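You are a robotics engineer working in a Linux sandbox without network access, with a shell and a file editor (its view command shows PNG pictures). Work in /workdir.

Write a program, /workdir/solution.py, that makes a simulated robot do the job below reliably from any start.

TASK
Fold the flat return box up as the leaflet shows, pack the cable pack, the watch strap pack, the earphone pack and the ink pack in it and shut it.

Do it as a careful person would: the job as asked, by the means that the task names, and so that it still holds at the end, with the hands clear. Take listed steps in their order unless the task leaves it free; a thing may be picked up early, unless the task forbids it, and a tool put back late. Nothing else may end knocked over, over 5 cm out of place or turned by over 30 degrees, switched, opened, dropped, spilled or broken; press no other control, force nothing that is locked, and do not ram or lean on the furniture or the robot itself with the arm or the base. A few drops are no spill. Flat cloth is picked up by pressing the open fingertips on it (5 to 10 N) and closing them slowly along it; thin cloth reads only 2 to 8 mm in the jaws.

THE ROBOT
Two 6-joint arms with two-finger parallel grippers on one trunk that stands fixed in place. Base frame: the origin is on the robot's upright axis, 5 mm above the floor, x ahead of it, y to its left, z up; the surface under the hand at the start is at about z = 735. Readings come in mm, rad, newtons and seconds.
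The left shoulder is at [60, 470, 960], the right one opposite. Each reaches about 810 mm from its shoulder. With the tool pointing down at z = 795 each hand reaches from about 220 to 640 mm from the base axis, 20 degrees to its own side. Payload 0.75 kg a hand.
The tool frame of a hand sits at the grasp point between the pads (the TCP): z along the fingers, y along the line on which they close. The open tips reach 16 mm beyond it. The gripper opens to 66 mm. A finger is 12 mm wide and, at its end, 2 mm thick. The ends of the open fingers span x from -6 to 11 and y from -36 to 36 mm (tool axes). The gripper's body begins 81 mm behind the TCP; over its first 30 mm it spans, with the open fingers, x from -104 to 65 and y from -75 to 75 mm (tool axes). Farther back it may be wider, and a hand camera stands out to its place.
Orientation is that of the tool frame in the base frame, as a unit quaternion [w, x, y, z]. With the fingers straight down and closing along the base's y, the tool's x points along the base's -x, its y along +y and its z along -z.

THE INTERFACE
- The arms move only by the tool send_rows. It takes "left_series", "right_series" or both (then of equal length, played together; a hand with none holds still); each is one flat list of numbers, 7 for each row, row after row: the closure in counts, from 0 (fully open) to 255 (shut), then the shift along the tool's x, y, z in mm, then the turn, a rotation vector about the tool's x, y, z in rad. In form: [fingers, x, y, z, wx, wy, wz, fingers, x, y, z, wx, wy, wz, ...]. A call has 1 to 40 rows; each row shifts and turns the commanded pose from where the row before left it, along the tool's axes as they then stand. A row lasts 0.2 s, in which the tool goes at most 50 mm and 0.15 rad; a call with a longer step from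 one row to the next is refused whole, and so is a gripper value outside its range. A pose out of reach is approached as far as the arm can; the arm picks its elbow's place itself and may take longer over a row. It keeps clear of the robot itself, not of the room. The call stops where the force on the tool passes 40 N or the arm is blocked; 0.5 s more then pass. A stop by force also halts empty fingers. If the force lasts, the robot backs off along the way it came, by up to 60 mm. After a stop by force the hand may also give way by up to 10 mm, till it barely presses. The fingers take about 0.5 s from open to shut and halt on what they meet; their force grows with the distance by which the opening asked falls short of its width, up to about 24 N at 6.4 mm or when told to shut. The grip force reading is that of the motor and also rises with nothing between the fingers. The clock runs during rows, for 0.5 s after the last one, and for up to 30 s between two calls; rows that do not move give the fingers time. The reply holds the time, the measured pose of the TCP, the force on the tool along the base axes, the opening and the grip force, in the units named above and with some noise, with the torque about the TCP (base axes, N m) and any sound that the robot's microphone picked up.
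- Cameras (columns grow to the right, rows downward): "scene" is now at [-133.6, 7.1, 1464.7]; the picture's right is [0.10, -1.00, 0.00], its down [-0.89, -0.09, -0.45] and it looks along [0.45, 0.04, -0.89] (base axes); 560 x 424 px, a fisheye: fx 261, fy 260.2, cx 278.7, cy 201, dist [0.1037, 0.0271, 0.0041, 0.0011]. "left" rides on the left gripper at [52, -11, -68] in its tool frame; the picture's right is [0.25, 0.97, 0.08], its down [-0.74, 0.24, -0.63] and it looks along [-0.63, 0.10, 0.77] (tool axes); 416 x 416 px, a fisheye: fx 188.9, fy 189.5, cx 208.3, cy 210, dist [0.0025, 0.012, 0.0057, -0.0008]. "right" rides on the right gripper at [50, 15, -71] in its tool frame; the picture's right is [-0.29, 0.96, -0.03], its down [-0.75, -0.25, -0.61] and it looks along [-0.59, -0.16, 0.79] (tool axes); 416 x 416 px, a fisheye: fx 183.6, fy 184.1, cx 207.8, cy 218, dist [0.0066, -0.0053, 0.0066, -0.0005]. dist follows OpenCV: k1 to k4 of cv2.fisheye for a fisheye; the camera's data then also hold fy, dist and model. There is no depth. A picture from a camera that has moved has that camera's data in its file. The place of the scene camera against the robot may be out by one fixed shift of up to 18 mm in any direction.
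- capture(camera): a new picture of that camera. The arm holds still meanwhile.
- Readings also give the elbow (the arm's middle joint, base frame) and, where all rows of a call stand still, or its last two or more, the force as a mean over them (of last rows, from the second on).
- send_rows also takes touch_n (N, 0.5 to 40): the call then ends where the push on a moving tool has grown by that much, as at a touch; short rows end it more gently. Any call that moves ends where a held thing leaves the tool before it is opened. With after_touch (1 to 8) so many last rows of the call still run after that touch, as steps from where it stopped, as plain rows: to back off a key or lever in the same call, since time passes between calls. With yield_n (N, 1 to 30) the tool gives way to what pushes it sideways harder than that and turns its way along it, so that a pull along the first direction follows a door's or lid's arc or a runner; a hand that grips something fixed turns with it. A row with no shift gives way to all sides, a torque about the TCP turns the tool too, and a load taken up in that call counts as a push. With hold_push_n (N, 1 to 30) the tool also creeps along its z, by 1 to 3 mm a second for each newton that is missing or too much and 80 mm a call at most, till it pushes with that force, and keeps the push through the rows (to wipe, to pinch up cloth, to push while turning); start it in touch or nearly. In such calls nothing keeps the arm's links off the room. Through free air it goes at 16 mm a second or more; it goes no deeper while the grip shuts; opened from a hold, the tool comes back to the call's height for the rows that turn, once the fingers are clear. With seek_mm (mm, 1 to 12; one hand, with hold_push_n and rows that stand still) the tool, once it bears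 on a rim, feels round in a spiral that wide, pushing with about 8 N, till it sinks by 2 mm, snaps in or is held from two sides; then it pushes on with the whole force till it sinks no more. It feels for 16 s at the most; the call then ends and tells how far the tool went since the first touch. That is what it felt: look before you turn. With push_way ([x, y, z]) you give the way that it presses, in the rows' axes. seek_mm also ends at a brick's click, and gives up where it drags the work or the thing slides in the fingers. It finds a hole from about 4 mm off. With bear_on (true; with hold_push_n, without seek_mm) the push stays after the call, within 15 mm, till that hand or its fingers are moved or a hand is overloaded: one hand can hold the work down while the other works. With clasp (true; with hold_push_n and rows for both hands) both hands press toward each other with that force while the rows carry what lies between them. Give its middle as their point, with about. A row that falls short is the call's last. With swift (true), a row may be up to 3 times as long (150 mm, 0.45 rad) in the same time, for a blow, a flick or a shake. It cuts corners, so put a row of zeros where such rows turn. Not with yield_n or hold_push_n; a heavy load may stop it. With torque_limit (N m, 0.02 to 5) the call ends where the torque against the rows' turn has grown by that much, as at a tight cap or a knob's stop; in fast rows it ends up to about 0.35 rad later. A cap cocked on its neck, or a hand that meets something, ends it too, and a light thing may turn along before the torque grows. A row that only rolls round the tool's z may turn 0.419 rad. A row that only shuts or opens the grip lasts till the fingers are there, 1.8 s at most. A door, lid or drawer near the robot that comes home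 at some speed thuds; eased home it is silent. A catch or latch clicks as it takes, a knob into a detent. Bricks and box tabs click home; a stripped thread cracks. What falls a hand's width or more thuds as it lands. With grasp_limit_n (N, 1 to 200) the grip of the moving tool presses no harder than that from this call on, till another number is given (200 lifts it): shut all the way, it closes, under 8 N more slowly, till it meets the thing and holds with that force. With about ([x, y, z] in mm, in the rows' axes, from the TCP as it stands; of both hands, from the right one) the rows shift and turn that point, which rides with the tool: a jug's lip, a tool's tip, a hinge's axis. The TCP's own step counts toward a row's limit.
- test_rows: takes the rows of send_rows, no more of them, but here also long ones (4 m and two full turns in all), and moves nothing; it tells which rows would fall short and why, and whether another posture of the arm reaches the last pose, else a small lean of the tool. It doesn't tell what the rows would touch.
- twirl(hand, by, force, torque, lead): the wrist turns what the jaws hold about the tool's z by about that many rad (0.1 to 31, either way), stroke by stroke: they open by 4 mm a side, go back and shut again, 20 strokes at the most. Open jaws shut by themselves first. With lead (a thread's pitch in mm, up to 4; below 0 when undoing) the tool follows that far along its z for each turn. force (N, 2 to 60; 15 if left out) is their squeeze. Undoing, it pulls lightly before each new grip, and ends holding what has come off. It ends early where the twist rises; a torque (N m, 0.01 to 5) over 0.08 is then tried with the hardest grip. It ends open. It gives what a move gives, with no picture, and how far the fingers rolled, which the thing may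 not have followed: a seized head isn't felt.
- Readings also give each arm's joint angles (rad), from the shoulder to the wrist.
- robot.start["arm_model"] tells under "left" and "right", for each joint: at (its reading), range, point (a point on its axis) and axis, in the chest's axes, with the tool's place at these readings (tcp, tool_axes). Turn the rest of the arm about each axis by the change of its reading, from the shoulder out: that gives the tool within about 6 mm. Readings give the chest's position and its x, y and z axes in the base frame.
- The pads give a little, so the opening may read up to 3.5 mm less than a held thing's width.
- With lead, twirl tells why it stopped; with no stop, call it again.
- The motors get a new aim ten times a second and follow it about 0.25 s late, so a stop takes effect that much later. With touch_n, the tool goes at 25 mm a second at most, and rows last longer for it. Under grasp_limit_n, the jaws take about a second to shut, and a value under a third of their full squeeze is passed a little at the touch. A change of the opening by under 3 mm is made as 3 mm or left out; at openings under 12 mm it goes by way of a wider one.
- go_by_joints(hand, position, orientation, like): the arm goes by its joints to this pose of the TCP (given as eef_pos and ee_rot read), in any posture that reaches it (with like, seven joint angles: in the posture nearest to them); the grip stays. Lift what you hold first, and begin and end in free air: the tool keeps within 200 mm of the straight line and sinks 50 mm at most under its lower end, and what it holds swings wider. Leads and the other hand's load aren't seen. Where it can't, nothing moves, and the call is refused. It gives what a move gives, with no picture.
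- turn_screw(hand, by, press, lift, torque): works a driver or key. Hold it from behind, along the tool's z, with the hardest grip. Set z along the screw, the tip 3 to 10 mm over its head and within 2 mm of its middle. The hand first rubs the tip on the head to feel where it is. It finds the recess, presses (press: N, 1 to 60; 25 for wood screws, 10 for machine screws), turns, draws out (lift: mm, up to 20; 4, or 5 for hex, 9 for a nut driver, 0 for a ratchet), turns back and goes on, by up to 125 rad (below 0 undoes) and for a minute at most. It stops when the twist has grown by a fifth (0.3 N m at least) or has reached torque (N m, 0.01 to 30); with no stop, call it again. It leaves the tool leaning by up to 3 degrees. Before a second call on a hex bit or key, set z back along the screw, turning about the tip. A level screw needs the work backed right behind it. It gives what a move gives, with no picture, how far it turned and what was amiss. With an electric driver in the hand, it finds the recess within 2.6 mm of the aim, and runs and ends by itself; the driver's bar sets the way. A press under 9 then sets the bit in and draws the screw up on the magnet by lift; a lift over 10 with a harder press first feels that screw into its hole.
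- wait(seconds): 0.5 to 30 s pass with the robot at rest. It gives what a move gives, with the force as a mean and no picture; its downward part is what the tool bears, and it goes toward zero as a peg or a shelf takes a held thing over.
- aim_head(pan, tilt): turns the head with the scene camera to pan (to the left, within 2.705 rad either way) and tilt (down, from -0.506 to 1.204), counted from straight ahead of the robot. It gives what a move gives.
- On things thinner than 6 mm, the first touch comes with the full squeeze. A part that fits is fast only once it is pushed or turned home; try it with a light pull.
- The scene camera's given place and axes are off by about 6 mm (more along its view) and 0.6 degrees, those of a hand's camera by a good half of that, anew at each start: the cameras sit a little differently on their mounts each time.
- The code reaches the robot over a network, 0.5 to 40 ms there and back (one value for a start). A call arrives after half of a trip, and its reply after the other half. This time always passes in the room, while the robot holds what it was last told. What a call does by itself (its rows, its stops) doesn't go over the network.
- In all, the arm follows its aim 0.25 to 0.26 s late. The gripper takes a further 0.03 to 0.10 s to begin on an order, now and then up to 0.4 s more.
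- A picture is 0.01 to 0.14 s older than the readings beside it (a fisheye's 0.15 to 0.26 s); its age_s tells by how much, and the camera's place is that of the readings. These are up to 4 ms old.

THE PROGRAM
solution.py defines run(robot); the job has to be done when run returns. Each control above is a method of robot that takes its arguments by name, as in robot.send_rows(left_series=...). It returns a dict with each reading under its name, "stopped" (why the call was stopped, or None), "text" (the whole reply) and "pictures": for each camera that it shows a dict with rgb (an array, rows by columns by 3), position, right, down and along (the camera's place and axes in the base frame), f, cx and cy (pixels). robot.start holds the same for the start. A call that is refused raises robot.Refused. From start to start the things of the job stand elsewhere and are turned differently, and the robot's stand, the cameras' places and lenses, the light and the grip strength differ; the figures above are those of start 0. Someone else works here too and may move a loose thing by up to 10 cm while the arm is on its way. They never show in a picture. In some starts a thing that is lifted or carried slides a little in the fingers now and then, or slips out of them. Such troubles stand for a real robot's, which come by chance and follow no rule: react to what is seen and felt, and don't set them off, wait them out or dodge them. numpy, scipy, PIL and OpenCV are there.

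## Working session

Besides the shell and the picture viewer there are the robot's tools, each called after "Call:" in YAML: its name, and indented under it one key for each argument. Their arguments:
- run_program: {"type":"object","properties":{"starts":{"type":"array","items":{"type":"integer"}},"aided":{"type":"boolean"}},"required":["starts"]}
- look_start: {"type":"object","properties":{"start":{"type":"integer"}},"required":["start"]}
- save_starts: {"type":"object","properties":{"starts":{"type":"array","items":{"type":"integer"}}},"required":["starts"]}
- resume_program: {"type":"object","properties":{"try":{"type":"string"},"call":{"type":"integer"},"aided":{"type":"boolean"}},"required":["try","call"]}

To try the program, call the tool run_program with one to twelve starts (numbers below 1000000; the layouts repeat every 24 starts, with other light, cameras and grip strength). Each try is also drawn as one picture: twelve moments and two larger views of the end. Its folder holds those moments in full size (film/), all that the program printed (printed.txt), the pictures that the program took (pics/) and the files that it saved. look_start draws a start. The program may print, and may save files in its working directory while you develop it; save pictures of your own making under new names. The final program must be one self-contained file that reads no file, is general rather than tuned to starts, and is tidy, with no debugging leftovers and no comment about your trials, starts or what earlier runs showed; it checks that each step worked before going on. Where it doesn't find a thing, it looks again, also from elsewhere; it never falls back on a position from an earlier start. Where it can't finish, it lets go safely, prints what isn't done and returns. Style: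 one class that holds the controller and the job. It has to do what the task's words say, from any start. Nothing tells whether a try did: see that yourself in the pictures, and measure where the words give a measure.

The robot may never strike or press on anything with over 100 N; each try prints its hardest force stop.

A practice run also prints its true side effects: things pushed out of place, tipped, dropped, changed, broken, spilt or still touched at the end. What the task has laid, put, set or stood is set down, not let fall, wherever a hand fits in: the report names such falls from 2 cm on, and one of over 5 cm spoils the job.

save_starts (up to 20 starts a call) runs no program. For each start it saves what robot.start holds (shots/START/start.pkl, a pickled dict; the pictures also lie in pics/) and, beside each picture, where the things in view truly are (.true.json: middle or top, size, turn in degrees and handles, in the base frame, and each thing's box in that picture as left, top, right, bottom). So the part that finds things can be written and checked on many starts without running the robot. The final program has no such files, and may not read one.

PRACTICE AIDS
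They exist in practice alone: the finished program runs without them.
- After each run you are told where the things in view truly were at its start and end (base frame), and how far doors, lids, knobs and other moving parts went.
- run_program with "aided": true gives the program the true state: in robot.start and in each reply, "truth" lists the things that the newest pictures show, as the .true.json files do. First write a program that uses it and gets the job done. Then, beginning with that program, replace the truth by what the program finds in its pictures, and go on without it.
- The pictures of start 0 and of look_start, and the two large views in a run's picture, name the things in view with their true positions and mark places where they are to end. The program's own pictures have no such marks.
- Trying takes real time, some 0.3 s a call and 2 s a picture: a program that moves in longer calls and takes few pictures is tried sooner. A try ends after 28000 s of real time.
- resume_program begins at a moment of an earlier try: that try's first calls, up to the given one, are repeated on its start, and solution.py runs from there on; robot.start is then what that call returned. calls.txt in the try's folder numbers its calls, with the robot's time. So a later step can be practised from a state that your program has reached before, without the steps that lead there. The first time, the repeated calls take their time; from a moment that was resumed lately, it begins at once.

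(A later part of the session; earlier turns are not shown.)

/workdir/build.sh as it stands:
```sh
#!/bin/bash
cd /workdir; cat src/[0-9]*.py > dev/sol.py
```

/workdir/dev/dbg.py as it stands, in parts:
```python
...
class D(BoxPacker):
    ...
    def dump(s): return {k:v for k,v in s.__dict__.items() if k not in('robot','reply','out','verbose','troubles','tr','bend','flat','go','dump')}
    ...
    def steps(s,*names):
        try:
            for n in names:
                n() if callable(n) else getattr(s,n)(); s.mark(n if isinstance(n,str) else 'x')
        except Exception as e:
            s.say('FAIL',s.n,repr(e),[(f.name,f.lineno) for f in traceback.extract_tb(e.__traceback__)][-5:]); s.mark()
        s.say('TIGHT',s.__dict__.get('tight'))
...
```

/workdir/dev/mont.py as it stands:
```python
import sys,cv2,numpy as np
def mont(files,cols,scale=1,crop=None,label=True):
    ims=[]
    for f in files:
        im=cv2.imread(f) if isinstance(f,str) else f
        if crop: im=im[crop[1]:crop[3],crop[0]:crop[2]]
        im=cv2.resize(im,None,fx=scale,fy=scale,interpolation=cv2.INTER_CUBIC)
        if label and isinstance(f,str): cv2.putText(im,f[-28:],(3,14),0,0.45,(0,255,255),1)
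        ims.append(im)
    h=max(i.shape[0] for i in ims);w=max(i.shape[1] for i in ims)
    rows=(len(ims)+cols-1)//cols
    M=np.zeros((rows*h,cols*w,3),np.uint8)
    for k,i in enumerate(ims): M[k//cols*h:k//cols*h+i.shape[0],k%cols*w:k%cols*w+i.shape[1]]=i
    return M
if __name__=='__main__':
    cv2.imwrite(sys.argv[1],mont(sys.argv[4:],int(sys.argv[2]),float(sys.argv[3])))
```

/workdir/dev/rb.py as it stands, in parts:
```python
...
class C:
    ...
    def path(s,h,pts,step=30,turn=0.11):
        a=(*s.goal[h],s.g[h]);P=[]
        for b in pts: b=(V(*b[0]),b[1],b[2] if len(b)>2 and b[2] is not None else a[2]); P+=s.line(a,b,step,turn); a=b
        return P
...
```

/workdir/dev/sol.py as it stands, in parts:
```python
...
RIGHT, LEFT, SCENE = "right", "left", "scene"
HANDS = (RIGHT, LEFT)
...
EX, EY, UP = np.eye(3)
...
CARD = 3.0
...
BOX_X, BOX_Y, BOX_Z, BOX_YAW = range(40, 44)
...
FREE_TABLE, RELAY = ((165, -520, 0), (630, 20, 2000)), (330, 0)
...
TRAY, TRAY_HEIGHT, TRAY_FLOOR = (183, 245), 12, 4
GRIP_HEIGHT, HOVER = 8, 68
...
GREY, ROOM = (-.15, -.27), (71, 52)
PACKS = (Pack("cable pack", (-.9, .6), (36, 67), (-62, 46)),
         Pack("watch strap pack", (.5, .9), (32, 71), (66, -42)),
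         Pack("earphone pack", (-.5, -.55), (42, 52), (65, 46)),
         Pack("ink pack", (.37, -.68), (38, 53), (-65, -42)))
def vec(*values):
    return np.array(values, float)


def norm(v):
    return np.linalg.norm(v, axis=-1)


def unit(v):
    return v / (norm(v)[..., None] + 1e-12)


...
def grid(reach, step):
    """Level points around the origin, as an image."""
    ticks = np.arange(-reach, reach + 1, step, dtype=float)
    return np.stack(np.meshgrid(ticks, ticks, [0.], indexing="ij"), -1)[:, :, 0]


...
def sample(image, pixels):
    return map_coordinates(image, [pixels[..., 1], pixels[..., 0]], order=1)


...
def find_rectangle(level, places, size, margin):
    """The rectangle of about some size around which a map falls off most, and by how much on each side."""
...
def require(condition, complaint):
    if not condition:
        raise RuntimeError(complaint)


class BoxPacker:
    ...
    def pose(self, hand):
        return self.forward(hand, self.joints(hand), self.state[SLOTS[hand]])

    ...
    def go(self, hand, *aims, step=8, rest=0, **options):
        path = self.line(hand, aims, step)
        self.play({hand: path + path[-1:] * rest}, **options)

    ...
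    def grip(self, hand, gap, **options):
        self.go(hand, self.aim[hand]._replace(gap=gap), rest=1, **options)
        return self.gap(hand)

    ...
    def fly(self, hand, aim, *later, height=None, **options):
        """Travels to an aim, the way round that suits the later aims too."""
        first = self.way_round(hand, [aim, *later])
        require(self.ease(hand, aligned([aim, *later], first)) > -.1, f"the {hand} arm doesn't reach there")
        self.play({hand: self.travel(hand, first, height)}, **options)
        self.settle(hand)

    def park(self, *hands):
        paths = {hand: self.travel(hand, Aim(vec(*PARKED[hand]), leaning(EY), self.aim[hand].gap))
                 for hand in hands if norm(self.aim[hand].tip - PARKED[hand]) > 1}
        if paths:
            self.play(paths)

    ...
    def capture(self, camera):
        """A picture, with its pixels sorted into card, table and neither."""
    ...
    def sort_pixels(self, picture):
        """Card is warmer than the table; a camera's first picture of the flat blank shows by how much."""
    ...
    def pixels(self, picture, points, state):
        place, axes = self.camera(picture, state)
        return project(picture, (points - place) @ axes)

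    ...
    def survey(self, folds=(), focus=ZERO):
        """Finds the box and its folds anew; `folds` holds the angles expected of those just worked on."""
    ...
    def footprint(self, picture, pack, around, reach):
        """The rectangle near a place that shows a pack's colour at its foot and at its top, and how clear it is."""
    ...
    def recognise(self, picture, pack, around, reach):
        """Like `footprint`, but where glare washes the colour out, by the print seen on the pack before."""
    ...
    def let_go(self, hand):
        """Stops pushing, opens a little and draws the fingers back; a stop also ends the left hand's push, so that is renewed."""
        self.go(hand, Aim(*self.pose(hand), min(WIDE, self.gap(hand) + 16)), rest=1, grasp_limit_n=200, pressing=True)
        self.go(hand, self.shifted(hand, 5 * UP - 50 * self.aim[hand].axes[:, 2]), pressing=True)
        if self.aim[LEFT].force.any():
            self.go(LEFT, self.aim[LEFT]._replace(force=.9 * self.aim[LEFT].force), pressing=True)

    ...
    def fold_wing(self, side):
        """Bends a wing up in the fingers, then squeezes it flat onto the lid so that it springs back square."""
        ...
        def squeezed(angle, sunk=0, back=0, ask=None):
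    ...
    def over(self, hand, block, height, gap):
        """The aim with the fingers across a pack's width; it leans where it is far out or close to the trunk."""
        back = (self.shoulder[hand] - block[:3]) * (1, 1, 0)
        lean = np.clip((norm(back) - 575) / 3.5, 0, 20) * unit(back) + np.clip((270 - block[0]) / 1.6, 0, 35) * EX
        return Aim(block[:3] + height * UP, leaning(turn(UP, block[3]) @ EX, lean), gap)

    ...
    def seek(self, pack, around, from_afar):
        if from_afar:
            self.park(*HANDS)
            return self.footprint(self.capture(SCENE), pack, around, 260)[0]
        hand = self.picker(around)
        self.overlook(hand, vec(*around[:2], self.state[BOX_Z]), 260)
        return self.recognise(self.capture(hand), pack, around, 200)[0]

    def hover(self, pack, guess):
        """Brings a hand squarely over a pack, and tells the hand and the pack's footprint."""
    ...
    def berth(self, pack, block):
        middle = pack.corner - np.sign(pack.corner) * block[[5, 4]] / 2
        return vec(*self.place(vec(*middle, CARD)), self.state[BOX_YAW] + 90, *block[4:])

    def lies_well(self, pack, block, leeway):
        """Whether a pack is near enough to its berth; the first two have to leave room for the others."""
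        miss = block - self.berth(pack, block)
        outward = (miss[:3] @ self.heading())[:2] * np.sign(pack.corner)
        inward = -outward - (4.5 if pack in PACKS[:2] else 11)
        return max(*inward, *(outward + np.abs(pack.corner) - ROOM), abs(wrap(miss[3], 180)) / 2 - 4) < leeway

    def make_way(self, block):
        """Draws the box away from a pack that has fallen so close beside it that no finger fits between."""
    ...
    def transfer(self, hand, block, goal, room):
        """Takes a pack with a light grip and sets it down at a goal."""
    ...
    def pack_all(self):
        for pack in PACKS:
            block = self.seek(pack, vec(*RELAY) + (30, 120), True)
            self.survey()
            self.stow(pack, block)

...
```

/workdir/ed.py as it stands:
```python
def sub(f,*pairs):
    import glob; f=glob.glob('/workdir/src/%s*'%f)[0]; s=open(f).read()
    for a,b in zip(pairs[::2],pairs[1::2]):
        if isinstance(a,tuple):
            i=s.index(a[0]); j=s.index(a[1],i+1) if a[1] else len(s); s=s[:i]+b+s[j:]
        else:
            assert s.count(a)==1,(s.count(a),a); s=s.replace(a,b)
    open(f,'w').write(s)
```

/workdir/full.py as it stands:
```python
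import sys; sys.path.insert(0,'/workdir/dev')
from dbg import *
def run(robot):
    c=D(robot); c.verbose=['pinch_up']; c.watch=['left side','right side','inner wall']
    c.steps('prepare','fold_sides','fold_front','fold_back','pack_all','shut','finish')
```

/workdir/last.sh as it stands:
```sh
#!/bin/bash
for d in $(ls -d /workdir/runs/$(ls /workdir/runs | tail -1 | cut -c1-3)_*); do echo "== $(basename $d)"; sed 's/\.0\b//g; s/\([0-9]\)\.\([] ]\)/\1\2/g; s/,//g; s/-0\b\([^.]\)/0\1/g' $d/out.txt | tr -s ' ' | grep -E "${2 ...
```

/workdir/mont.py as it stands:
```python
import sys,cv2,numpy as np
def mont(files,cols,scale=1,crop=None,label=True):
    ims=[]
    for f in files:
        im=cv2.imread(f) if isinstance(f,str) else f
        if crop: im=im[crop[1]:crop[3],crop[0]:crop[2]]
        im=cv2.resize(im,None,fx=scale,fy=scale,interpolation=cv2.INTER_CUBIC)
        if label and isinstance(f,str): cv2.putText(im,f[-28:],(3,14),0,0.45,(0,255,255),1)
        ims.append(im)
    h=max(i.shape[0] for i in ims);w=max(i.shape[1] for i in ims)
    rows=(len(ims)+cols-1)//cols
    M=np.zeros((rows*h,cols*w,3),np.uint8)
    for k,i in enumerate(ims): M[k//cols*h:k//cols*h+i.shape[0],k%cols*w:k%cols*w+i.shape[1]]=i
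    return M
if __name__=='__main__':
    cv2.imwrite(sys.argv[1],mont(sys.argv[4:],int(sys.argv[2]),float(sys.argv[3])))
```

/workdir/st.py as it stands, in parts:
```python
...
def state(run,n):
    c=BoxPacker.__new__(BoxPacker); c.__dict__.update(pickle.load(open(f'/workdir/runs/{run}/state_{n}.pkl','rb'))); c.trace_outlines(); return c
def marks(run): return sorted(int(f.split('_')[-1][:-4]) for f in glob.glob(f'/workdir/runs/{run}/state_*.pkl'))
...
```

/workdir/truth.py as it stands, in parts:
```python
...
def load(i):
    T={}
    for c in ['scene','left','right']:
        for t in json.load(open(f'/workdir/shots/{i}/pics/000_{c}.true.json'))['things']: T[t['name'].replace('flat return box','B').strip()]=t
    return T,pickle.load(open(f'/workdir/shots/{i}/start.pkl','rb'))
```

```bash
cd /workdir && cp solution.py good_164.py && cp -r src src_164 && ls runs/164_start210 && ls runs/164_start210/pics | grep png | tail -30 && grep -n "capture" runs/164_start210/calls.txt | tail -32 | cut -c1-80
```

```text
calls.txt
film
film.png
pics
printed.txt
solution.py
433_scene.png
435_right.png
440_left.png
455_right.png
466_right.png
468_right.png
472_right.png
486_right.png
488_scene.png
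490_right.png
495_left.png
511_right.png
521_right.png
523_right.png
527_right.png
531_right.png
534_right.png
536_scene.png
540_right.png
544_right.png
548_right.png
550_right.png
554_right.png
556_right.png
560_right.png
562_scene.png
564_right.png
566_right.png
569_right.png
571_right.png
368:368 847.2 s capture
380:380 872.6 s capture
383:383 881.6 s capture
385:385 886.3 s capture
390:390 895.8 s capture
405:405 927.9 s capture
415:415 943.6 s capture
417:417 946.9 s capture
421:421 951.4 s capture
435:435 969.9 s capture
437:437 974.8 s capture
439:439 979.4 s capture
444:444 987.1 s capture
460:460 1015.0 s capture
469:469 1030.6 s capture
471:471 1032.5 s capture
475:475 1038.9 s capture
479:479 1042.9 s capture
482:482 1046.2 s capture
484:484 1052.6 s capture
488:488 1060.4 s capture
492:492 1064.5 s capture
496:496 1068.6 s capture
498:498 1073.2 s capture
502:502 1079.8 s capture
504:504 1082.3 s capture
508:508 1086.6 s capture
510:510 1092.9 s capture
512:512 1099.2 s capture
514:514 1101.6 s capture
517:517 1104.9 s capture
519:519 1109.5 s capture
```

```bash
cd /workdir && cat > pw.py <<'EOF'
import sys,cv2,glob
from mont import mont
ims=[]
for n in sys.argv[3:]:
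    f=glob.glob(f'runs/{sys.argv[1]}/pics/{int(n):03d}_*.png')[0]; im=cv2.imread(f)
    if 'scene' in f: im=cv2.resize(im[60:268,130:338],(416,416),interpolation=cv2.INTER_CUBIC)
    cv2.putText(im,n,(3,14),0,.5,(0,255,255),1); ims.append(im)
cv2.imwrite('v/a.png',mont(ims,int(sys.argv[2])))
EOF
python3 pw.py 164_start210 4 521 523 527 531 534 536 540 544 548 550 554 560
```

```text
(no output)
```

View /workdir/v/a.png

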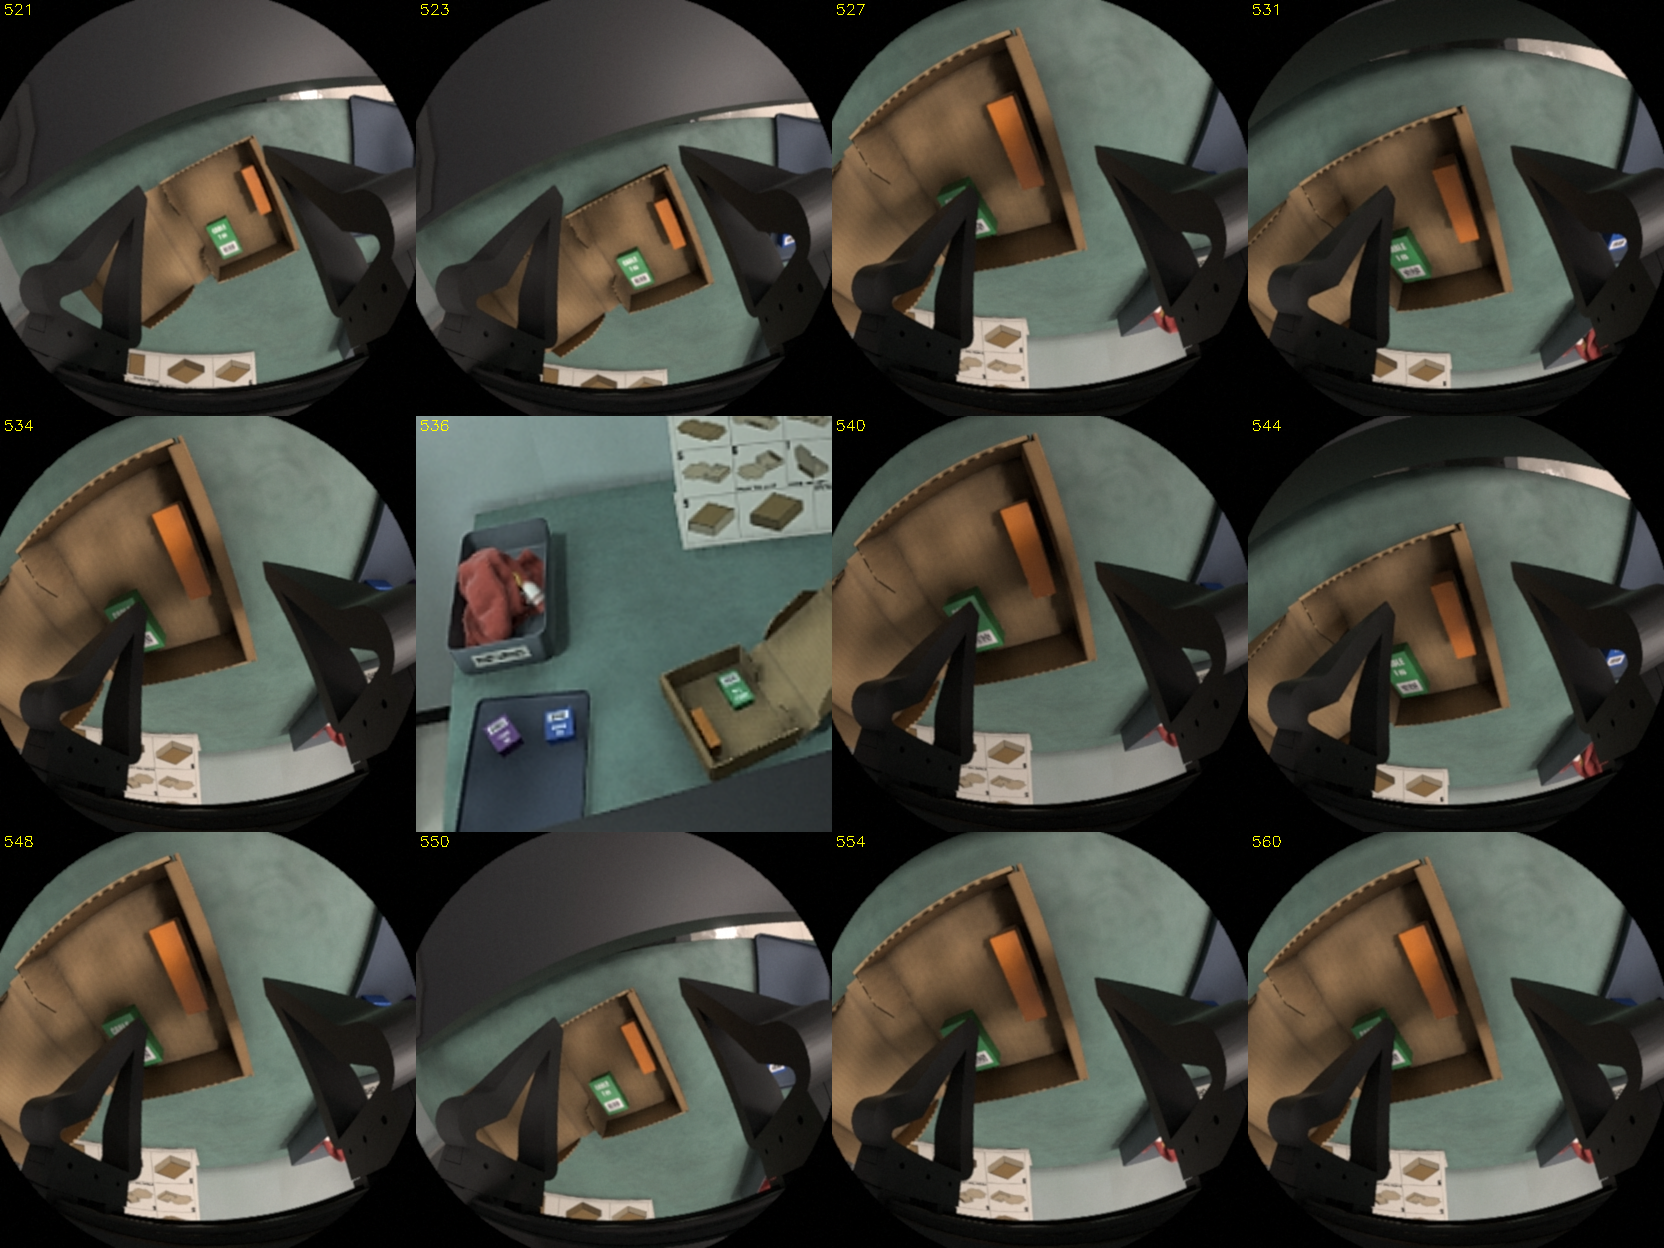

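```bash
cd /workdir && for s in 172 173 174 178 179 181; do echo == $s; awk '/bw=/{f=1} /MARK.*fold_back/{f=0} f' runs/163_start$s/out.txt | head -14 | cut -c1-150; done; cat st.py | head -30
```

```text
== 172
289 624s [ 320. -153. -169.] e -2 0 -0 128/0 wt=84(79) iw=95(100) bw=39(38)
296 639s [ 320. -153. -168.] e -2 -1 0 135/0 wt=84(79) iw=95(100)
308 666s [ 320. -152. -169.] e -1 0 -0 137/0 wt=84(79) iw=95(100) rw=67(65)
  >> 313 send stopped in row 20 (right hand): LEFT
318 692s [ 320. -152. -169.] e -0 -1 -0 136/0 wt=84(79) iw=95(100) rw=93
331 733s [ 319. -151. -170.] e -1 -0 -0 145/0 wt=84(79) iw=95(100) lw=67
  >> 336 send stopped in row 20 (right hand): LEFT
341 756s [ 316. -152. -172.] e -1 -1 -0 186/0 wt=84(79) iw=95(100) lw=95
352 781s [ 315. -151. -172.] e -1 0 -0 178/0 wt=84(79) iw=95(100) flap=57(56)
554 1114s [ 314. -146. -174.] e -1 0 -0 55/0 wt=84(79) bw=88(88) lid=91(92) flap=88(88)
MARK 559 shut 1127
564 1141s [ 426. -314. -123.] e -1 -1 -0 116/0 wt=84(90) iw=95(91)
573 1162s [ 426. -314. -123.] e  177/1 wt=84(90) iw=95(91) lid=86(93)
MARK 574 finish 1167
== 173
309 680s [ 325. -150. -168.] e -2 -1 0 106/6 wt=85(78) iw=95(101) bw=38(38)
316 695s [ 325. -152. -168.] e -2 -2 0 141/1 wt=85(78) iw=95(101)
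328 723s [ 326. -152. -168.] e -2 -1 0 116/1 wt=85(78) iw=95(101) rw=67(66)
337 751s [ 327. -153. -167.] e -2 -2 0 118/4 wt=85(78) iw=95(101) rw=96(102)
349 783s [ 326. -153. -168.] e -2 -3 0 110/0 wt=85(78) iw=95(101) rw=96(102) lw=65
  >> 353 send stopped in row 20 (right hand): LEFT
358 805s [ 322. -153. -171.] e -2 -2 0 109/1 wt=85(78) iw=95(101) rw=96(102) lw=92
370 830s [ 321. -151. -171.] e -3 -0 1 141/0 wt=85(78) iw=95(101) flap=59(58)
575 1172s [ 317. -145. -173.] e -2 -2 0 116/0 wt=85(78) bw=86(87) lid=87(92) flap=91(88) rw=96(102)
MARK 580 shut 1186
586 1201s [ 428. -305. -123.] e 1 1 -0 115/2 wt=85(93) iw=95(88) lid=88(93) flap=91(86) rw=96(101)
605 1239s [ 428. -306. -123.] e  143/4 wt=85(93) iw=95(88) lid=90(93) flap=91(86) rw=96(101)
MARK 606 finish 1243
TIGHT None
== 174
285 614s [ 316. -150. -168.] e -3 1 -0 130/6 wt=84(79) iw=95(100) bw=38(38)
292 629s [ 317. -151. -168.] e -3 0 0 136/0 wt=84(79) iw=95(100)
304 657s [ 317. -151. -169.] e -1 -0 0 208/0 wt=84(79) iw=95(100) rw=66(65)
  >> 308 send stopped in row 20 (right hand): LEFT
313 682s [ 319. -149. -169.] e -1 1 -0 101/2 wt=84(79) iw=95(100) rw=91
326 722s [ 317. -151. -170.] e -2 -0 -0 128/0 wt=84(79) iw=95(100) rw=91(96) lw=66
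  >> 331 send stopped in row 20 (right hand): LEFT
336 744s [ 313. -150. -172.] e -2 -0 0 187/0 wt=84(79) iw=95(100) rw=91(96) lw=90
347 769s [ 312. -149. -173.] e -2 -0 0 174/0 wt=84(79) iw=95(100) flap=58(57) rw=91(96)
546 1117s [ 308. -146. -174.] e -3 -0 -0 154/0 wt=84(79) bw=88(87) lid=87(93) flap=91(87)
MARK 551 shut 1131
557 1146s [ 420. -313. -123.] e -1 0 -0 115/0 wt=84(93) iw=95(87) lid=87(93) flap=91(85)
576 1183s [ 420. -313. -123.] e  181/13 wt=84(93) iw=95(87) lid=85(93) flap=91(85)
MARK 577 finish 1187
== 178
307 673s [ 321. -152. -169.] e -2 0 -0 128/5 wt=84(77) iw=95(102) bw=37(37)
314 688s [ 322. -153. -169.] e -3 -0 -0 142/3 wt=84(77) iw=95(102)
326 716s [ 323. -152. -169.] e -2 0 -0 145/1 wt=84(77) iw=95(102) rw=66(66)
335 744s [ 324. -153. -170.] e -0 -1 -0 175/1 wt=84(77) iw=95(102) rw=91
349 786s [ 322. -152. -170.] e -1 -1 -0 134/1 wt=84(77) iw=95(102) lw=67
356 811s [ 321. -152. -171.] e -2 -0 0 159/0 wt=84(77) iw=95(102) lw=102
367 835s [ 320. -151. -171.] e -3 0 0 196/0 wt=84(77) iw=95(102) flap=59
541 1143s [ 316. -149. -173.] e -2 0 -0 116/5 wt=84(77) bw=88(88) lid=91(93) flap=88(86)
MARK 546 shut 1156
552 1171s [ 428. -313. -123.] e -0 -1 -1 117/4 wt=84(90) iw=95(90)
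570 1208s [ 428. -312. -123.] e -1 0 -0 141/6 wt=84(90) iw=95(90) lid=89(94)
MARK 571 finish 1212
TIGHT None
== 179
311 683s [ 318. -151. -165.] e -2 -2 0 116/4 wt=85(77) iw=95(102) bw=36(35)
318 698s [ 319. -152. -165.] e -1 -2 0 130/2 wt=85(78) iw=95(101)
330 726s [ 321. -151. -166.] e 1 -1 -0 117/0 wt=85(78) iw=95(101) rw=67(65)
339 754s [ 320. -151. -166.] e -0 -2 0 135/1 wt=85(78) iw=95(101) rw=95(102)
352 788s [ 320. -151. -166.] e -1 -2 0 131/2 wt=85(78) iw=95(101) rw=96(102) lw=66
  >> 357 send stopped in row 20 (right hand): LEFT
362 811s [ 316. -151. -169.] e -1 -3 1 117/0 wt=85(78) iw=95(101) rw=96(102) lw=96
373 835s [ 315. -149. -169.] e -2 -1 0 127/0 wt=85(78) iw=95(101) flap=58 rw=96(102)
559 1157s [ 310. -142. -171.] e -1 -0 0 120/0 wt=84(78) bw=87(87) lid=87(92) flap=90(87) rw=96(101)
MARK 564 shut 1171
570 1186s [ 423. -293. -122.] e 1 -2 0 128/1 lid=88(93) flap=90(86) rw=96(101)
589 1224s [ 422. -293. -122.] e 0 -2 0 203/5 wt=84(90) iw=95(91) lid=86(93) flap=90(85) rw=96(101)
MARK 590 finish 1228
TIGHT None
== 181
315 681s [ 320. -151. -167.] e -1 -1 0 130/1 bw=37(37)
321 695s [ 321. -153. -167.] e -0 -0 0 159/0 wt=84(80)
333 723s [ 321. -153. -167.] e -0 -0 0 144/0 wt=84(80) rw=66(65)
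342 751s [ 321. -152. -168.] e -0 -1 0 147/0 rw=95(101)
353 783s [ 321. -153. -168.] e -1 -1 -0 134/0 rw=95(101) lw=67
  >> 358 send stopped in row 20 (right hand): LEFT
363 807s [ 318. -154. -171.] e 1 -2 0 148/0 rw=95(101) lw=86
373 831s [ 316. -151. -171.] e -2 1 0 205/0 flap=59 rw=95(101)
562 1153s [ 309. -149. -173.] e -1 -1 -0 107/0 bw=88(88) lid=91(92) flap=88(87) rw=95(101)
MARK 567 shut 1166
573 1181s [ 420. -309. -123.] e 0 0 -0 113/0 wt=84(90) iw=95(91) rw=95(101)
592 1218s [ 420. -309. -123.] e 1 1 0 139/8 wt=84(90) iw=95(91) lid=88(93) rw=95(101)
MARK 593 finish 1223
TIGHT None
import sys,glob,pickle; sys.path.insert(0,'/workdir/dev')
from dbg import *
def state(run,n):
    c=BoxPacker.__new__(BoxPacker); c.__dict__.update(pickle.load(open(f'/workdir/runs/{run}/state_{n}.pkl','rb'))); c.trace_outlines(); return c
def marks(run): return sorted(int(f.split('_')[-1][:-4]) for f in glob.glob(f'/workdir/runs/{run}/state_*.pkl'))
import json
def pic(c,f,cam):
    d=json.load(open(f[:-4]+'.json')); d['rgb']=cv2.imread(f)[:,:,::-1].copy(); d.setdefault('f',d.get('fx'))
    c.call=lambda *a,**k:{'pictures':{cam:d}}; c.park=lambda *a:0
def scenes(run): return sorted(glob.glob(f'/workdir/runs/{run}/pics/*scene.png'),key=lambda f:int(f.split('/')[-1].split('_')[0]))
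```

```bash
cd /workdir && cat > e1.py <<'EOF'
import sys; sys.path.insert(0,'/workdir')
from ed import sub
sub(3,'''            forth = [squeezed(angle, -5) for angle in np.linspace(45, 175, 10)]
''','''            forth = [squeezed(angle, -5) for angle in np.linspace(45, 170, 10)]
''','step=5, rest=3 + 15 * attempt)','step=5, rest=2 + 15 * attempt)')
EOF
python3 e1.py && ./build.sh && cat > solution.py <<'EOF'
import sys; sys.path.insert(0,'/workdir/dev')
from dbg import *
def run(robot):
    c=D(robot,('163_start173',328)); c.verbose=['squeeze']; c.watch=['right wing','left wing']
    c.steps(lambda:c.fold_wing(RIGHT),lambda:c.fold_wing(LEFT),lambda:c.park(*HANDS),lambda:c.capture(SCENE))
EOF
```

```text
(no output)
```

Call:
resume_program:
  try: "163_start173"
  call: 328
  aided: true

```text
start 173: the program ran to its end; ended at 807 s after 32 calls; force stops 0; side effects: goods tray was pushed out of place; picture: runs/165_start173/film.png
truly, at the start (base frame, mm): flat return box middle [483.0, -253.0, 734.0], turned 172.0 degrees; cable pack middle [495.0, 126.0, 745.0], turned 125.0 degrees; flat return box inside top [483.0, -255.0, 736.0], turned 172.0 degrees; watch strap pack middle [526.0, 53.0, 745.0], turned 179.0 degrees; earphone pack middle [380.0, 94.0, 746.0], turned 46.0 degrees; ink pack middle [424.0, 44.0, 746.0], turned 153.0 degrees; goods tray middle [455.0, 83.0, 739.0], turned -77.0 degrees; flat return box right front ear middle [389.0, -144.0, 734.0], turned to -0.0 degrees (shut 90.0, open 0.0); flat return box right side middle [375.0, -237.0, 734.0], turned to 0.0 degrees (shut 90.0, open 0.0); flat return box right back ear middle [363.0, -328.0, 734.0], turned to 0.0 degrees (shut 90.0, open 0.0);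 flat return box front wall middle [497.0, -162.0, 734.0], turned to -0.0 degrees (shut 90.0, open 0.0); flat return box inner wall middle [504.0, -112.0, 734.0], turned to 0.0 degrees (shut 90.0, open 0.0); flat return box wall top middle [501.0, -137.0, 734.0], turned to -0.0 degrees (shut 90.0, open 0.0); flat return box back wall middle [470.0, -344.0, 734.0], turned to -0.0 degrees (shut 90.0, open 0.0); flat return box right lid wing middle [359.0, -418.0, 734.0], turned to 0.0 degrees (shut 90.0, open 0.0); flat return box lid middle [458.0, -430.0, 734.0], turned to 0.0 degrees (shut 90.0, open 0.0)
truly, at the end (base frame, mm): flat return box middle [321.0, -152.0, 734.0], turned -172.0 degrees; cable pack middle [373.0, 207.0, 745.0], turned 125.0 degrees; flat return box inside top [322.0, -153.0, 736.0], turned -172.0 degrees; watch strap pack middle [404.0, 135.0, 745.0], turned 178.0 degrees; earphone pack middle [258.0, 176.0, 746.0], turned 46.0 degrees; ink pack middle [302.0, 126.0, 746.0], turned 153.0 degrees; flat return box lid flap middle [350.0, -364.0, 858.0], turned to 0.1 degrees (shut 90.0, open 0.0); flat return box lid middle [341.0, -302.0, 805.0], turned to 0.3 degrees (shut 90.0, open 0.0); flat return box right lid wing middle [260.0, -304.0, 819.0], turned to 92.9 degrees (shut 90.0, open 0.0); flat return box left lid wing middle [423.0, -283.0, 819.0], turned to 84.9 degrees (shut 90.0, open 0.0); goods tray middle [333.0, 166.0, 739.0], turned -77.0 degrees; flat return box back wall middle [333.0, -237.0, 749.0], turned to 40.3 degrees (shut 90.0, open 0.0); flat return box right back ear middle [269.0, -226.0, 757.0], turned to 88.0 degrees (shut 90.0, open 0.0); flat return box left back ear middle [391.0, -209.0, 757.0], turned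 to 88.3 degrees (shut 90.0, open 0.0); flat return box right side middle [235.0, -163.0, 757.0], turned to 89.3 degrees (shut 90.0, open 0.0); flat return box left side middle [407.0, -140.0, 757.0], turned to 89.5 degrees (shut 90.0, open 0.0)
truly, parts that move: flat return box right front ear turns from 90 (shut) to 0 (open) degrees: -0 at the start, -27.9 to 153.4 on the way, 89.6 at the end; flat return box right side turns from 90 (shut) to 0 (open) degrees: 0 at the start, 0 to 146.4 on the way, 89.3 at the end; flat return box right back ear turns from 90 (shut) to 0 (open) degrees: 0 at the start, -27.9 to 152.2 on the way, 88 at the end; flat return box front wall turns from 90 (shut) to 0 (open) degrees: -0 at the start, -0.1 to 90.7 on the way, 89.5 at the end; flat return box inner wall turns from 90 (shut) to 0 (open) degrees: 0 at the start, -0.1 to 127.9 on the way, 100.8 at the end; flat return box wall top turns from 90 (shut) to 0 (open) degrees: -0 at the start, -3.1 to 85.8 on the way, 78.1 at the end; flat return box back wall turns from 90 (shut) to 0 (open) degrees: -0 at the start, -1.2 to 82.9 on the way, 40.3 at the end; flat return box right lid wing turns from 90 (shut) to 0 (open) degrees: 0 at the start, 0 to 172 on the way, 92.9 at the end
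```

```bash
cd /workdir && ./last.sh 40 | cut -c1-140; d=$(ls -d runs/165*); cut -c1-40 $d/calls.txt | tail -32 | tr '\n' ';'
```

```text
== 165_start173
 329 send r [ 87.3 248 131.6] e [ 1 1 -1] g 54.7 0 F [0 0 1] rw? lw?
 332 send r [ 82.9 179.7 82.3] e [-3 -1 2] g 54.7 0 F [-1 1 0] rw66 lw?
 333 send r [ 60.8 171.8 90.7] e [ 1 0 -1] g 5.8 34 F [6 0 2] rw172 lw?
 334 send r [ 79.4 178.2 85.3] e [-4 1 1] g 51.8 0 F [ 2 0 1] rw93 lw?
 335 send r [ 83 249.4 140.4] e [0 1 1] g 51.8 0 F [0 0 -4] rw? lw?
337 746s [ 326 -152 -168] e -2 -1 1 116/7 wt=85(78) iw=95(101) rw=94
MARK 337 x 746
349 778s [ 326 -152 -168] e -2 -1 0 118/4 wt=85(78) iw=95(101) lw=66
 350 send r [-84.1 241.9 141 ] e [ 2 1 0] g 54.7 0 F [-1 2 1] rw? lw?
 353 send r [-86.7 175 88.1] e [0 -2 3] g 54.7 0 F [-1 1 1] rw? lw66
 354 send r [-64.6 169.9 99 ] e [-4 3 3] g 6.7 7 F [1 1 2] rw? lw163
 355 send r [-84 173.6 90.1] e [-1 0 1] g 54 0 F [ 3 0 1] rw? lw85
 356 send r [-84.1 241.7 147.8] e [-1 1 0] g 54 0 F [0 1 -2] rw? lw?
358 800s [ 321 -153 -172] e -2 -2 0 138/0 wt=85(78) iw=95(101) lw=86
MARK 358 x 800
MARK 359 x 806
MARK 360 x 806
TIGHT None
329 728.1 s send_rows;330 728.8 s send_rows;331 729.5 s send_rows;332 731.3 s send_rows;333 737.1 s send_rows;334 740.2 s send_rows;335 741.7 s send_rows;336 746.3 s send_rows;337 746.3 s capture;338 754.8 s send_rows;339 755.5 s send_rows;340 756.2 s send_rows;341 757.5 s send_rows;342 758.6 s send_rows;343 763.8 s send_rows;344 768.3 s wait;345 771.4 s send_rows;346 772.5 s send_rows;347 773.8 s send_rows;348 778.8 s send_rows;349 778.8 s capture;350 782.8 s send_rows;351 783.5 s send_rows;352 784.3 s send_rows;353 786.0 s send_rows;354 791.3 s send_rows;355 795.0 s send_rows;356 796.5 s send_rows;357 800.4 s send_rows;358 800.4 s capture;359 806.7 s send_rows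;360 806.7 s capture;
```

```bash
cd /workdir && cat > e1.py <<'EOF'
import sys; sys.path.insert(0,'/workdir')
from ed import sub
sub(3,'step=5, rest=2 + 15 * attempt)','step=5, rest=4 + 5 * attempt)')
EOF
python3 e1.py && ./build.sh; cat t38.py; cat > t42.py <<'EOF'
from st import *
import collections
R=collections.defaultdict(list)
for f in sorted(glob.glob('runs/1[0-9][0-9]_*/k0*.pkl')):
    try: e=pickle.load(open(f,'rb'))[0][0]
    except Exception: continue
    t=e[4].get(e[2])
    if t and t['centre'][2]-e[1][BOX_Z]>16.5: R[(f.split('/')[1],e[2])].append((int(f[-8:-4]),e[3][0],round(t['centre'][2]-e[1][BOX_Z])))
    if t and 'ex' not in R: R['ex']=[t]
for k,v in R.items(): print(k,v[:9])
EOF
python3 t42.py | cut -c1-220 | head -60
```

```text
from st import *
import multiprocessing as mp
cv2.setNumThreads(1)
def one(run):
    out=[]
    ms=marks(run)
    if not ms: return out
    c=state(run,max(ms))
    for f in sorted(glob.glob(f'runs/{run}/k0*.pkl')):
        n=int(f[-8:-4])
        p,st,name,cam,T,(around,reach)=pickle.load(open(f,'rb'))[0][0]; c.state=st; t=T.get(name)
        if not t or reach!=110: continue
        pack=[k for k in PACKS if k.name==name][0]; b,q=c.footprint(c.sort_pixels(p),pack,around,reach)
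        out.append((run,n,name,cam,q,b[:2]-t['centre'][:2]-c.off[:2],wrap(b[3]-t['yaw']-90*(t['size'][0]>t['size'][1]),180),b[4:],t['size'],t['centre'][2]+c.off[2]-st[42]))
    return out
if __name__=='__main__':
    runs=[d[5:] for a in sys.argv[1:] for d in sorted(glob.glob(f'runs/{a}*'))]
    with mp.Pool(2) as P: R=sum(P.map(one,runs),[])
    pickle.dump(R,open('rk.pkl','wb'))
    for k in PACKS:
        r=[x for x in R if x[2]==k.name]; good=[x for x in r if abs(x[6])<20 and norm(x[5])<12]
        S=np.array([x[7] for x in good]); TS=np.array([sorted(x[8][:2])+[x[8][2]] for x in good])
        print(k.name,len(r),len(good),'size',S.mean(0).round(1),S.std(0).round(1),'true',TS.min(0),TS.mean(0).round(1),TS.max(0),'err',(S-TS[:,:2]).mean(0).round(1),(S-TS[:,:2]).std(0).round(1),'q',np.percentile([x[4] for x in good],(1,10,50)).round(2))
        for x in r:
            if not(abs(x[6])<20 and norm(x[5])<12): print('   ',x[0],x[1],x[3][0],'q%.2f'%x[4],x[5].round(),round(x[6]),x[7].round(),x[8],round(x[9]))
ex [{'name': 'cable pack', 'centre': [347.0, 244.0, 743.0], 'size': [39.0, 71.0, 18.0], 'yaw': -90.0, 'tilt': 0, 'foot_top_z': [735.0, 752.0]}]
('110_start25', 'ink pack') [(494, 'r', 22)]
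('112_start32', 'earphone pack') [(474, 'l', 18)]
('113_start36', 'watch strap pack') [(418, 'r', 20), (420, 'r', 20)]
('140_start51', 'ink pack') [(529, 'r', 17)]
('147_start102', 'cable pack') [(366, 'l', 19), (370, 'l', 19)]
('147_start102', 'watch strap pack') [(433, 'r', 20), (437, 'r', 20), (451, 'r', 20), (453, 'r', 20), (457, 'r', 20)]
('147_start104', 'earphone pack') [(490, 'l', 20), (494, 'l', 20)]
('154_start163', 'cable pack') [(396, 'r', 18), (399, 'r', 18), (403, 'r', 18), (413, 'r', 18), (417, 'r', 18), (419, 's', 18), (423, 'r', 18), (427, 'r', 18), (442, 'r', 21)]
```

```bash
cd /workdir && cat > e1.py <<'EOF'
import sys; sys.path.insert(0,'/workdir')
from ed import sub
sub(0,'GRIP_HEIGHT, HOVER = 8, 68','PACK_HEIGHT, GRIP_HEIGHT, HOVER = 18, 8, 68')
sub(2,('    def footprint(','    def recognise('),'''    def footprint(self, picture, pack, around, reach):
        """The rectangle near a place that shows a pack's colour at its foot and at its top, and how clear it is."""
        def fitted(width, height):
            levels = [cv2.morphologyEx(sample(share, self.pixels(picture, places + z * UP, self.state)),
                                       cv2.MORPH_CLOSE, label) for z in (10, CARD + height)]
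            block, drops = find_rectangle(np.minimum(*levels), places, (width, pack.size[1]), 4)
            return block, np.sort(drops)[:2].mean()

        colour = np.dstack([picture["warmth"], picture["yellow"]]) - GREY
        along, across = colour @ unit(vec(*pack.colour)), colour @ unit(vec(-pack.colour[1], pack.colour[0]))
        bright = picture["light"] * np.exp(np.maximum(colour[..., 0], -colour[..., 1]).clip(0))
        share = ((along - .5 * np.abs(across)) / norm(pack.colour)).clip(0, 1) * bright.clip(0, 1)
        places = vec(*around[:2], self.state[BOX_Z]) + grid(reach + 50, 1.5)
        label = cv2.getStructuringElement(cv2.MORPH_ELLIPSE, (37, 37))
        flat, on_edge = fitted(pack.size[0], PACK_HEIGHT), fitted(PACK_HEIGHT, pack.size[0])
        self.both = flat, on_edge
        return on_edge if on_edge[0][4] < PACK_HEIGHT + 6 and on_edge[1] > 1.3 * flat[1] else flat

''')
sub(4,'''        middle = pack.corner - np.sign(pack.corner) * block[[5, 4]] / 2
''','''        middle = pack.corner - np.sign(pack.corner) * (block[5], max(block[4], pack.size[0] - 5)) / 2
''',
('    def transfer(','    def pack_all('),'''    def take(self, hand, block, room):
        """Grips a pack lightly, and tells its width."""
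        self.fly(hand, self.over(hand, block, 32, block[4] + room), height=32)
        self.go(hand, self.over(hand, block, GRIP_HEIGHT, block[4] + room), step=6)
        require(self.pose(hand)[0][2] < block[2] + GRIP_HEIGHT + 5, "a finger is blocked")
        width = self.grip(hand, 0, grasp_limit_n=8)
        require(abs(width - block[4]) < 8, "it isn't in the fingers")
        return width

    def set_down(self, hand, goal, width):
        self.fly(hand, self.over(hand, goal, GRIP_HEIGHT + 8, 0), height=HOVER if hand == RIGHT else 38, holding=width - 6)
        self.go(hand, self.over(hand, goal, GRIP_HEIGHT, 0), step=3, holding=width - 6)
        self.grip(hand, width + 7)
        self.go(hand, self.over(hand, goal, HOVER, width + 7), step=12, grasp_limit_n=200)

    def stow(self, pack, block):
        """Only the right hand reaches into the box, so the left hand passes it the packs that lie too far.

        A pack that has fallen is set down anew even if it seems to lie well.
        """
        fallen = False
        for attempt in range(10):
            hand, block = self.hover(pack, block)
            if self.lies_well(pack, block, attempt / 2) and (not fallen or attempt > 6):
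                return block
            if hand == RIGHT and self.make_way(block):
                continue
            goal = self.berth(pack, block) if hand == RIGHT else vec(*RELAY, block[2] - TRAY_FLOOR, 90, *block[4:])
            try:
                width, fallen = self.take(hand, block, (14, 10, 20)[attempt % 3]), True
                self.set_down(hand, goal, width)
                block, fallen = vec(*goal[:2], block[2], *goal[3:]), False
            except self.troubles as trouble:
                print(f"{pack.name}: {trouble}")
                self.let_go(hand)
                lost_at = self.pose(hand)[0]
                if hand == RIGHT:
                    self.survey()
                block = self.seek(pack, lost_at, False)
        raise RuntimeError(f"the {pack.name} can't be put in the box")

''')
EOF
python3 e1.py && ./build.sh; cat > t43.py <<'EOF'
from st import *
import multiprocessing as mp
cv2.setNumThreads(1)
def one(run):
    out=[]
    ms=marks(run)
    if not ms: return out
    c=state(run,max(ms)); c.hues={k:(list(v)+[105])[:4] for k,v in c.hues.items()}
    for f in sorted(glob.glob(f'runs/{run}/k0*.pkl')):
        n=int(f[-8:-4])
        p,st,name,cam,T,(around,reach)=pickle.load(open(f,'rb'))[0][0]; c.state=st; t=T.get(name)
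        if not t: continue
        z=t['centre'][2]+c.off[2]-st[42]
        if reach!=110 and z<16: continue
        pack=[k for k in PACKS if k.name==name][0]; c.footprint(c.sort_pixels(p),pack,around,reach)
        out.append((run,n,name[:5],cam[0],z,t.get('tilt'),[(q,b[:2]-t['centre'][:2]-c.off[:2],b[4:]) for b,q in c.both]))
    return out
if __name__=='__main__':
    runs=[d[5:] for a in sys.argv[1:] for d in sorted(glob.glob(f'runs/{a}*'))]
    with mp.Pool(2) as P: R=sum(P.map(one,runs,1),[])
    pickle.dump(R,open('rk2.pkl','wb')); print(len(R))
    for x in R:
        f,e=x[6]
        if x[4]>16 or e[2][0]<26 and e[0]>.9*f[0]: print(*x[:4],round(x[4]),x[5],*['| q%.2f %s %s'%(q,d.round(),s.round()) for q,d,s in x[6]])
EOF
time python3 t43.py 163 154 147 110_start25 112_start32 113_start36 140_start51 | sed 's/\.\([] ]\)/\1/g' | tr -s ' '
```

```text
357
163_start172 483 earph r 12 0 | q0.59 [ 0 -0] [46 52] | q0.62 [-16 -1] [20 37]
163_start173 505 earph r 12 0 | q0.55 [-1 -2] [43 49] | q0.52 [-17 -2] [19 35]
163_start176 414 watch r 12 0 | q0.01 [ 5 -217] [29 68] | q0.04 [ 26 -242] [20 78]
163_start176 513 ink p r 10 0 | q0.55 [-2 0] [35 46] | q0.50 [-17 2] [15 30]
163_start176 528 ink p r 13 0 | q0.45 [2 0] [37 49] | q0.45 [-15 -0] [15 31]
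163_start181 516 ink p r 9 0 | q0.54 [ 1 -1] [35 47] | q0.52 [-14 2] [17 30]
163_start182 376 cable r 8 0 | q0.25 [-0 0] [36 63] | q0.23 [-5 12] [10 52]
154_start163 396 cable r 19 90 | q-0.00 [ 7 14] [29 67] | q0.18 [3 1] [ 7 60]
154_start163 399 cable r 19 90 | q0.23 [-3 -1] [19 63] | q0.31 [-1 1] [14 66]
154_start163 403 cable r 19 90 | q0.24 [-0 0] [19 64] | q0.34 [0 1] [17 64]
154_start163 413 cable r 19 90 | q0.11 [3 9] [35 74] | q0.43 [0 1] [16 64]
154_start163 417 cable r 19 90 | q0.29 [-0 -2] [19 64] | q0.38 [ 1 -1] [16 67]
154_start163 419 cable s 19 90 | q0.17 [12 2] [23 66] | q0.14 [-3 1] [18 70]
154_start163 423 cable r 19 90 | q0.30 [-3 0] [19 61] | q0.39 [0 1] [16 67]
154_start163 427 cable r 19 90 | q0.25 [-3 5] [19 64] | q0.38 [-2 6] [16 65]
154_start163 442 cable r 22 90 | q0.33 [-1 1] [20 64] | q0.50 [-0 3] [16 65]
154_start170 446 earph r 10 0 | q0.44 [-2 1] [45 53] | q0.51 [-18 3] [20 36]
154_start170 457 earph r 13 0 | q0.44 [-0 0] [45 52] | q0.54 [-16 -1] [19 37]
154_start170 493 ink p r 12 0 | q0.34 [-1 0] [36 47] | q0.47 [-16 -1] [18 30]
154_start171 516 ink p r 17 23 | q0.62 [-2 0] [43 53] | q0.24 [-6 1] [16 50]
147_start102 366 cable l 19 21 | q0.28 [-5 0] [34 63] | q0.15 [-3 -4] [29 68]
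147_start102 370 cable l 19 21 | q0.32 [-6 1] [36 62] | q0.03 [-3 5] [17 65]
147_start102 433 watch r 20 90 | q0.19 [-2 8] [40 78] | q0.50 [-4 -3] [15 70]
147_start102 437 watch r 20 90 | q0.32 [-6 -3] [18 64] | q0.40 [-2 -1] [16 72]
147_start102 451 watch r 20 90 | q0.32 [-24 -1] [18 65] | q0.54 [-8 -0] [15 75]
147_start102 453 watch r 20 90 | q0.31 [-4 -3] [18 65] | q0.51 [-1 -1] [15 72]
147_start102 457 watch r 20 90 | q0.33 [-5 -2] [18 66] | q0.52 [-2 -0] [16 72]
147_start116 459 earph r 10 0 | q0.68 [2 3] [41 46] | q0.69 [ 3 11] [25 39]
real	1m56.102s
user	3m42.469s
sys	0m0.754s
```

```bash
cd /workdir && cat > e1.py <<'EOF'
import sys; sys.path.insert(0,'/workdir')
from ed import sub
sub(2,'''        self.both = flat, on_edge
        return on_edge if on_edge[0][4] < PACK_HEIGHT + 6 and on_edge[1] > 1.3 * flat[1] else flat
''','''        slender = on_edge[0][4] < PACK_HEIGHT + 6 and on_edge[0][5] > .8 * pack.size[1]
        return on_edge if slender and on_edge[1] > max(.1, 1.2 * flat[1]) else flat
''')
EOF
python3 e1.py && ./build.sh; sed -i "s/c.verbose=\['pinch_up'\]; c.watch=\['left side','right side','inner wall'\]/c.verbose=['pinch_up','press_tabs_home','roll_inner_wall','tuck_lid']; c.watch=['left side','right side','front wall','wall top','inner wall','lid','flap']/" full.py; cp full.py solution.py
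```

```text
(no output)
```

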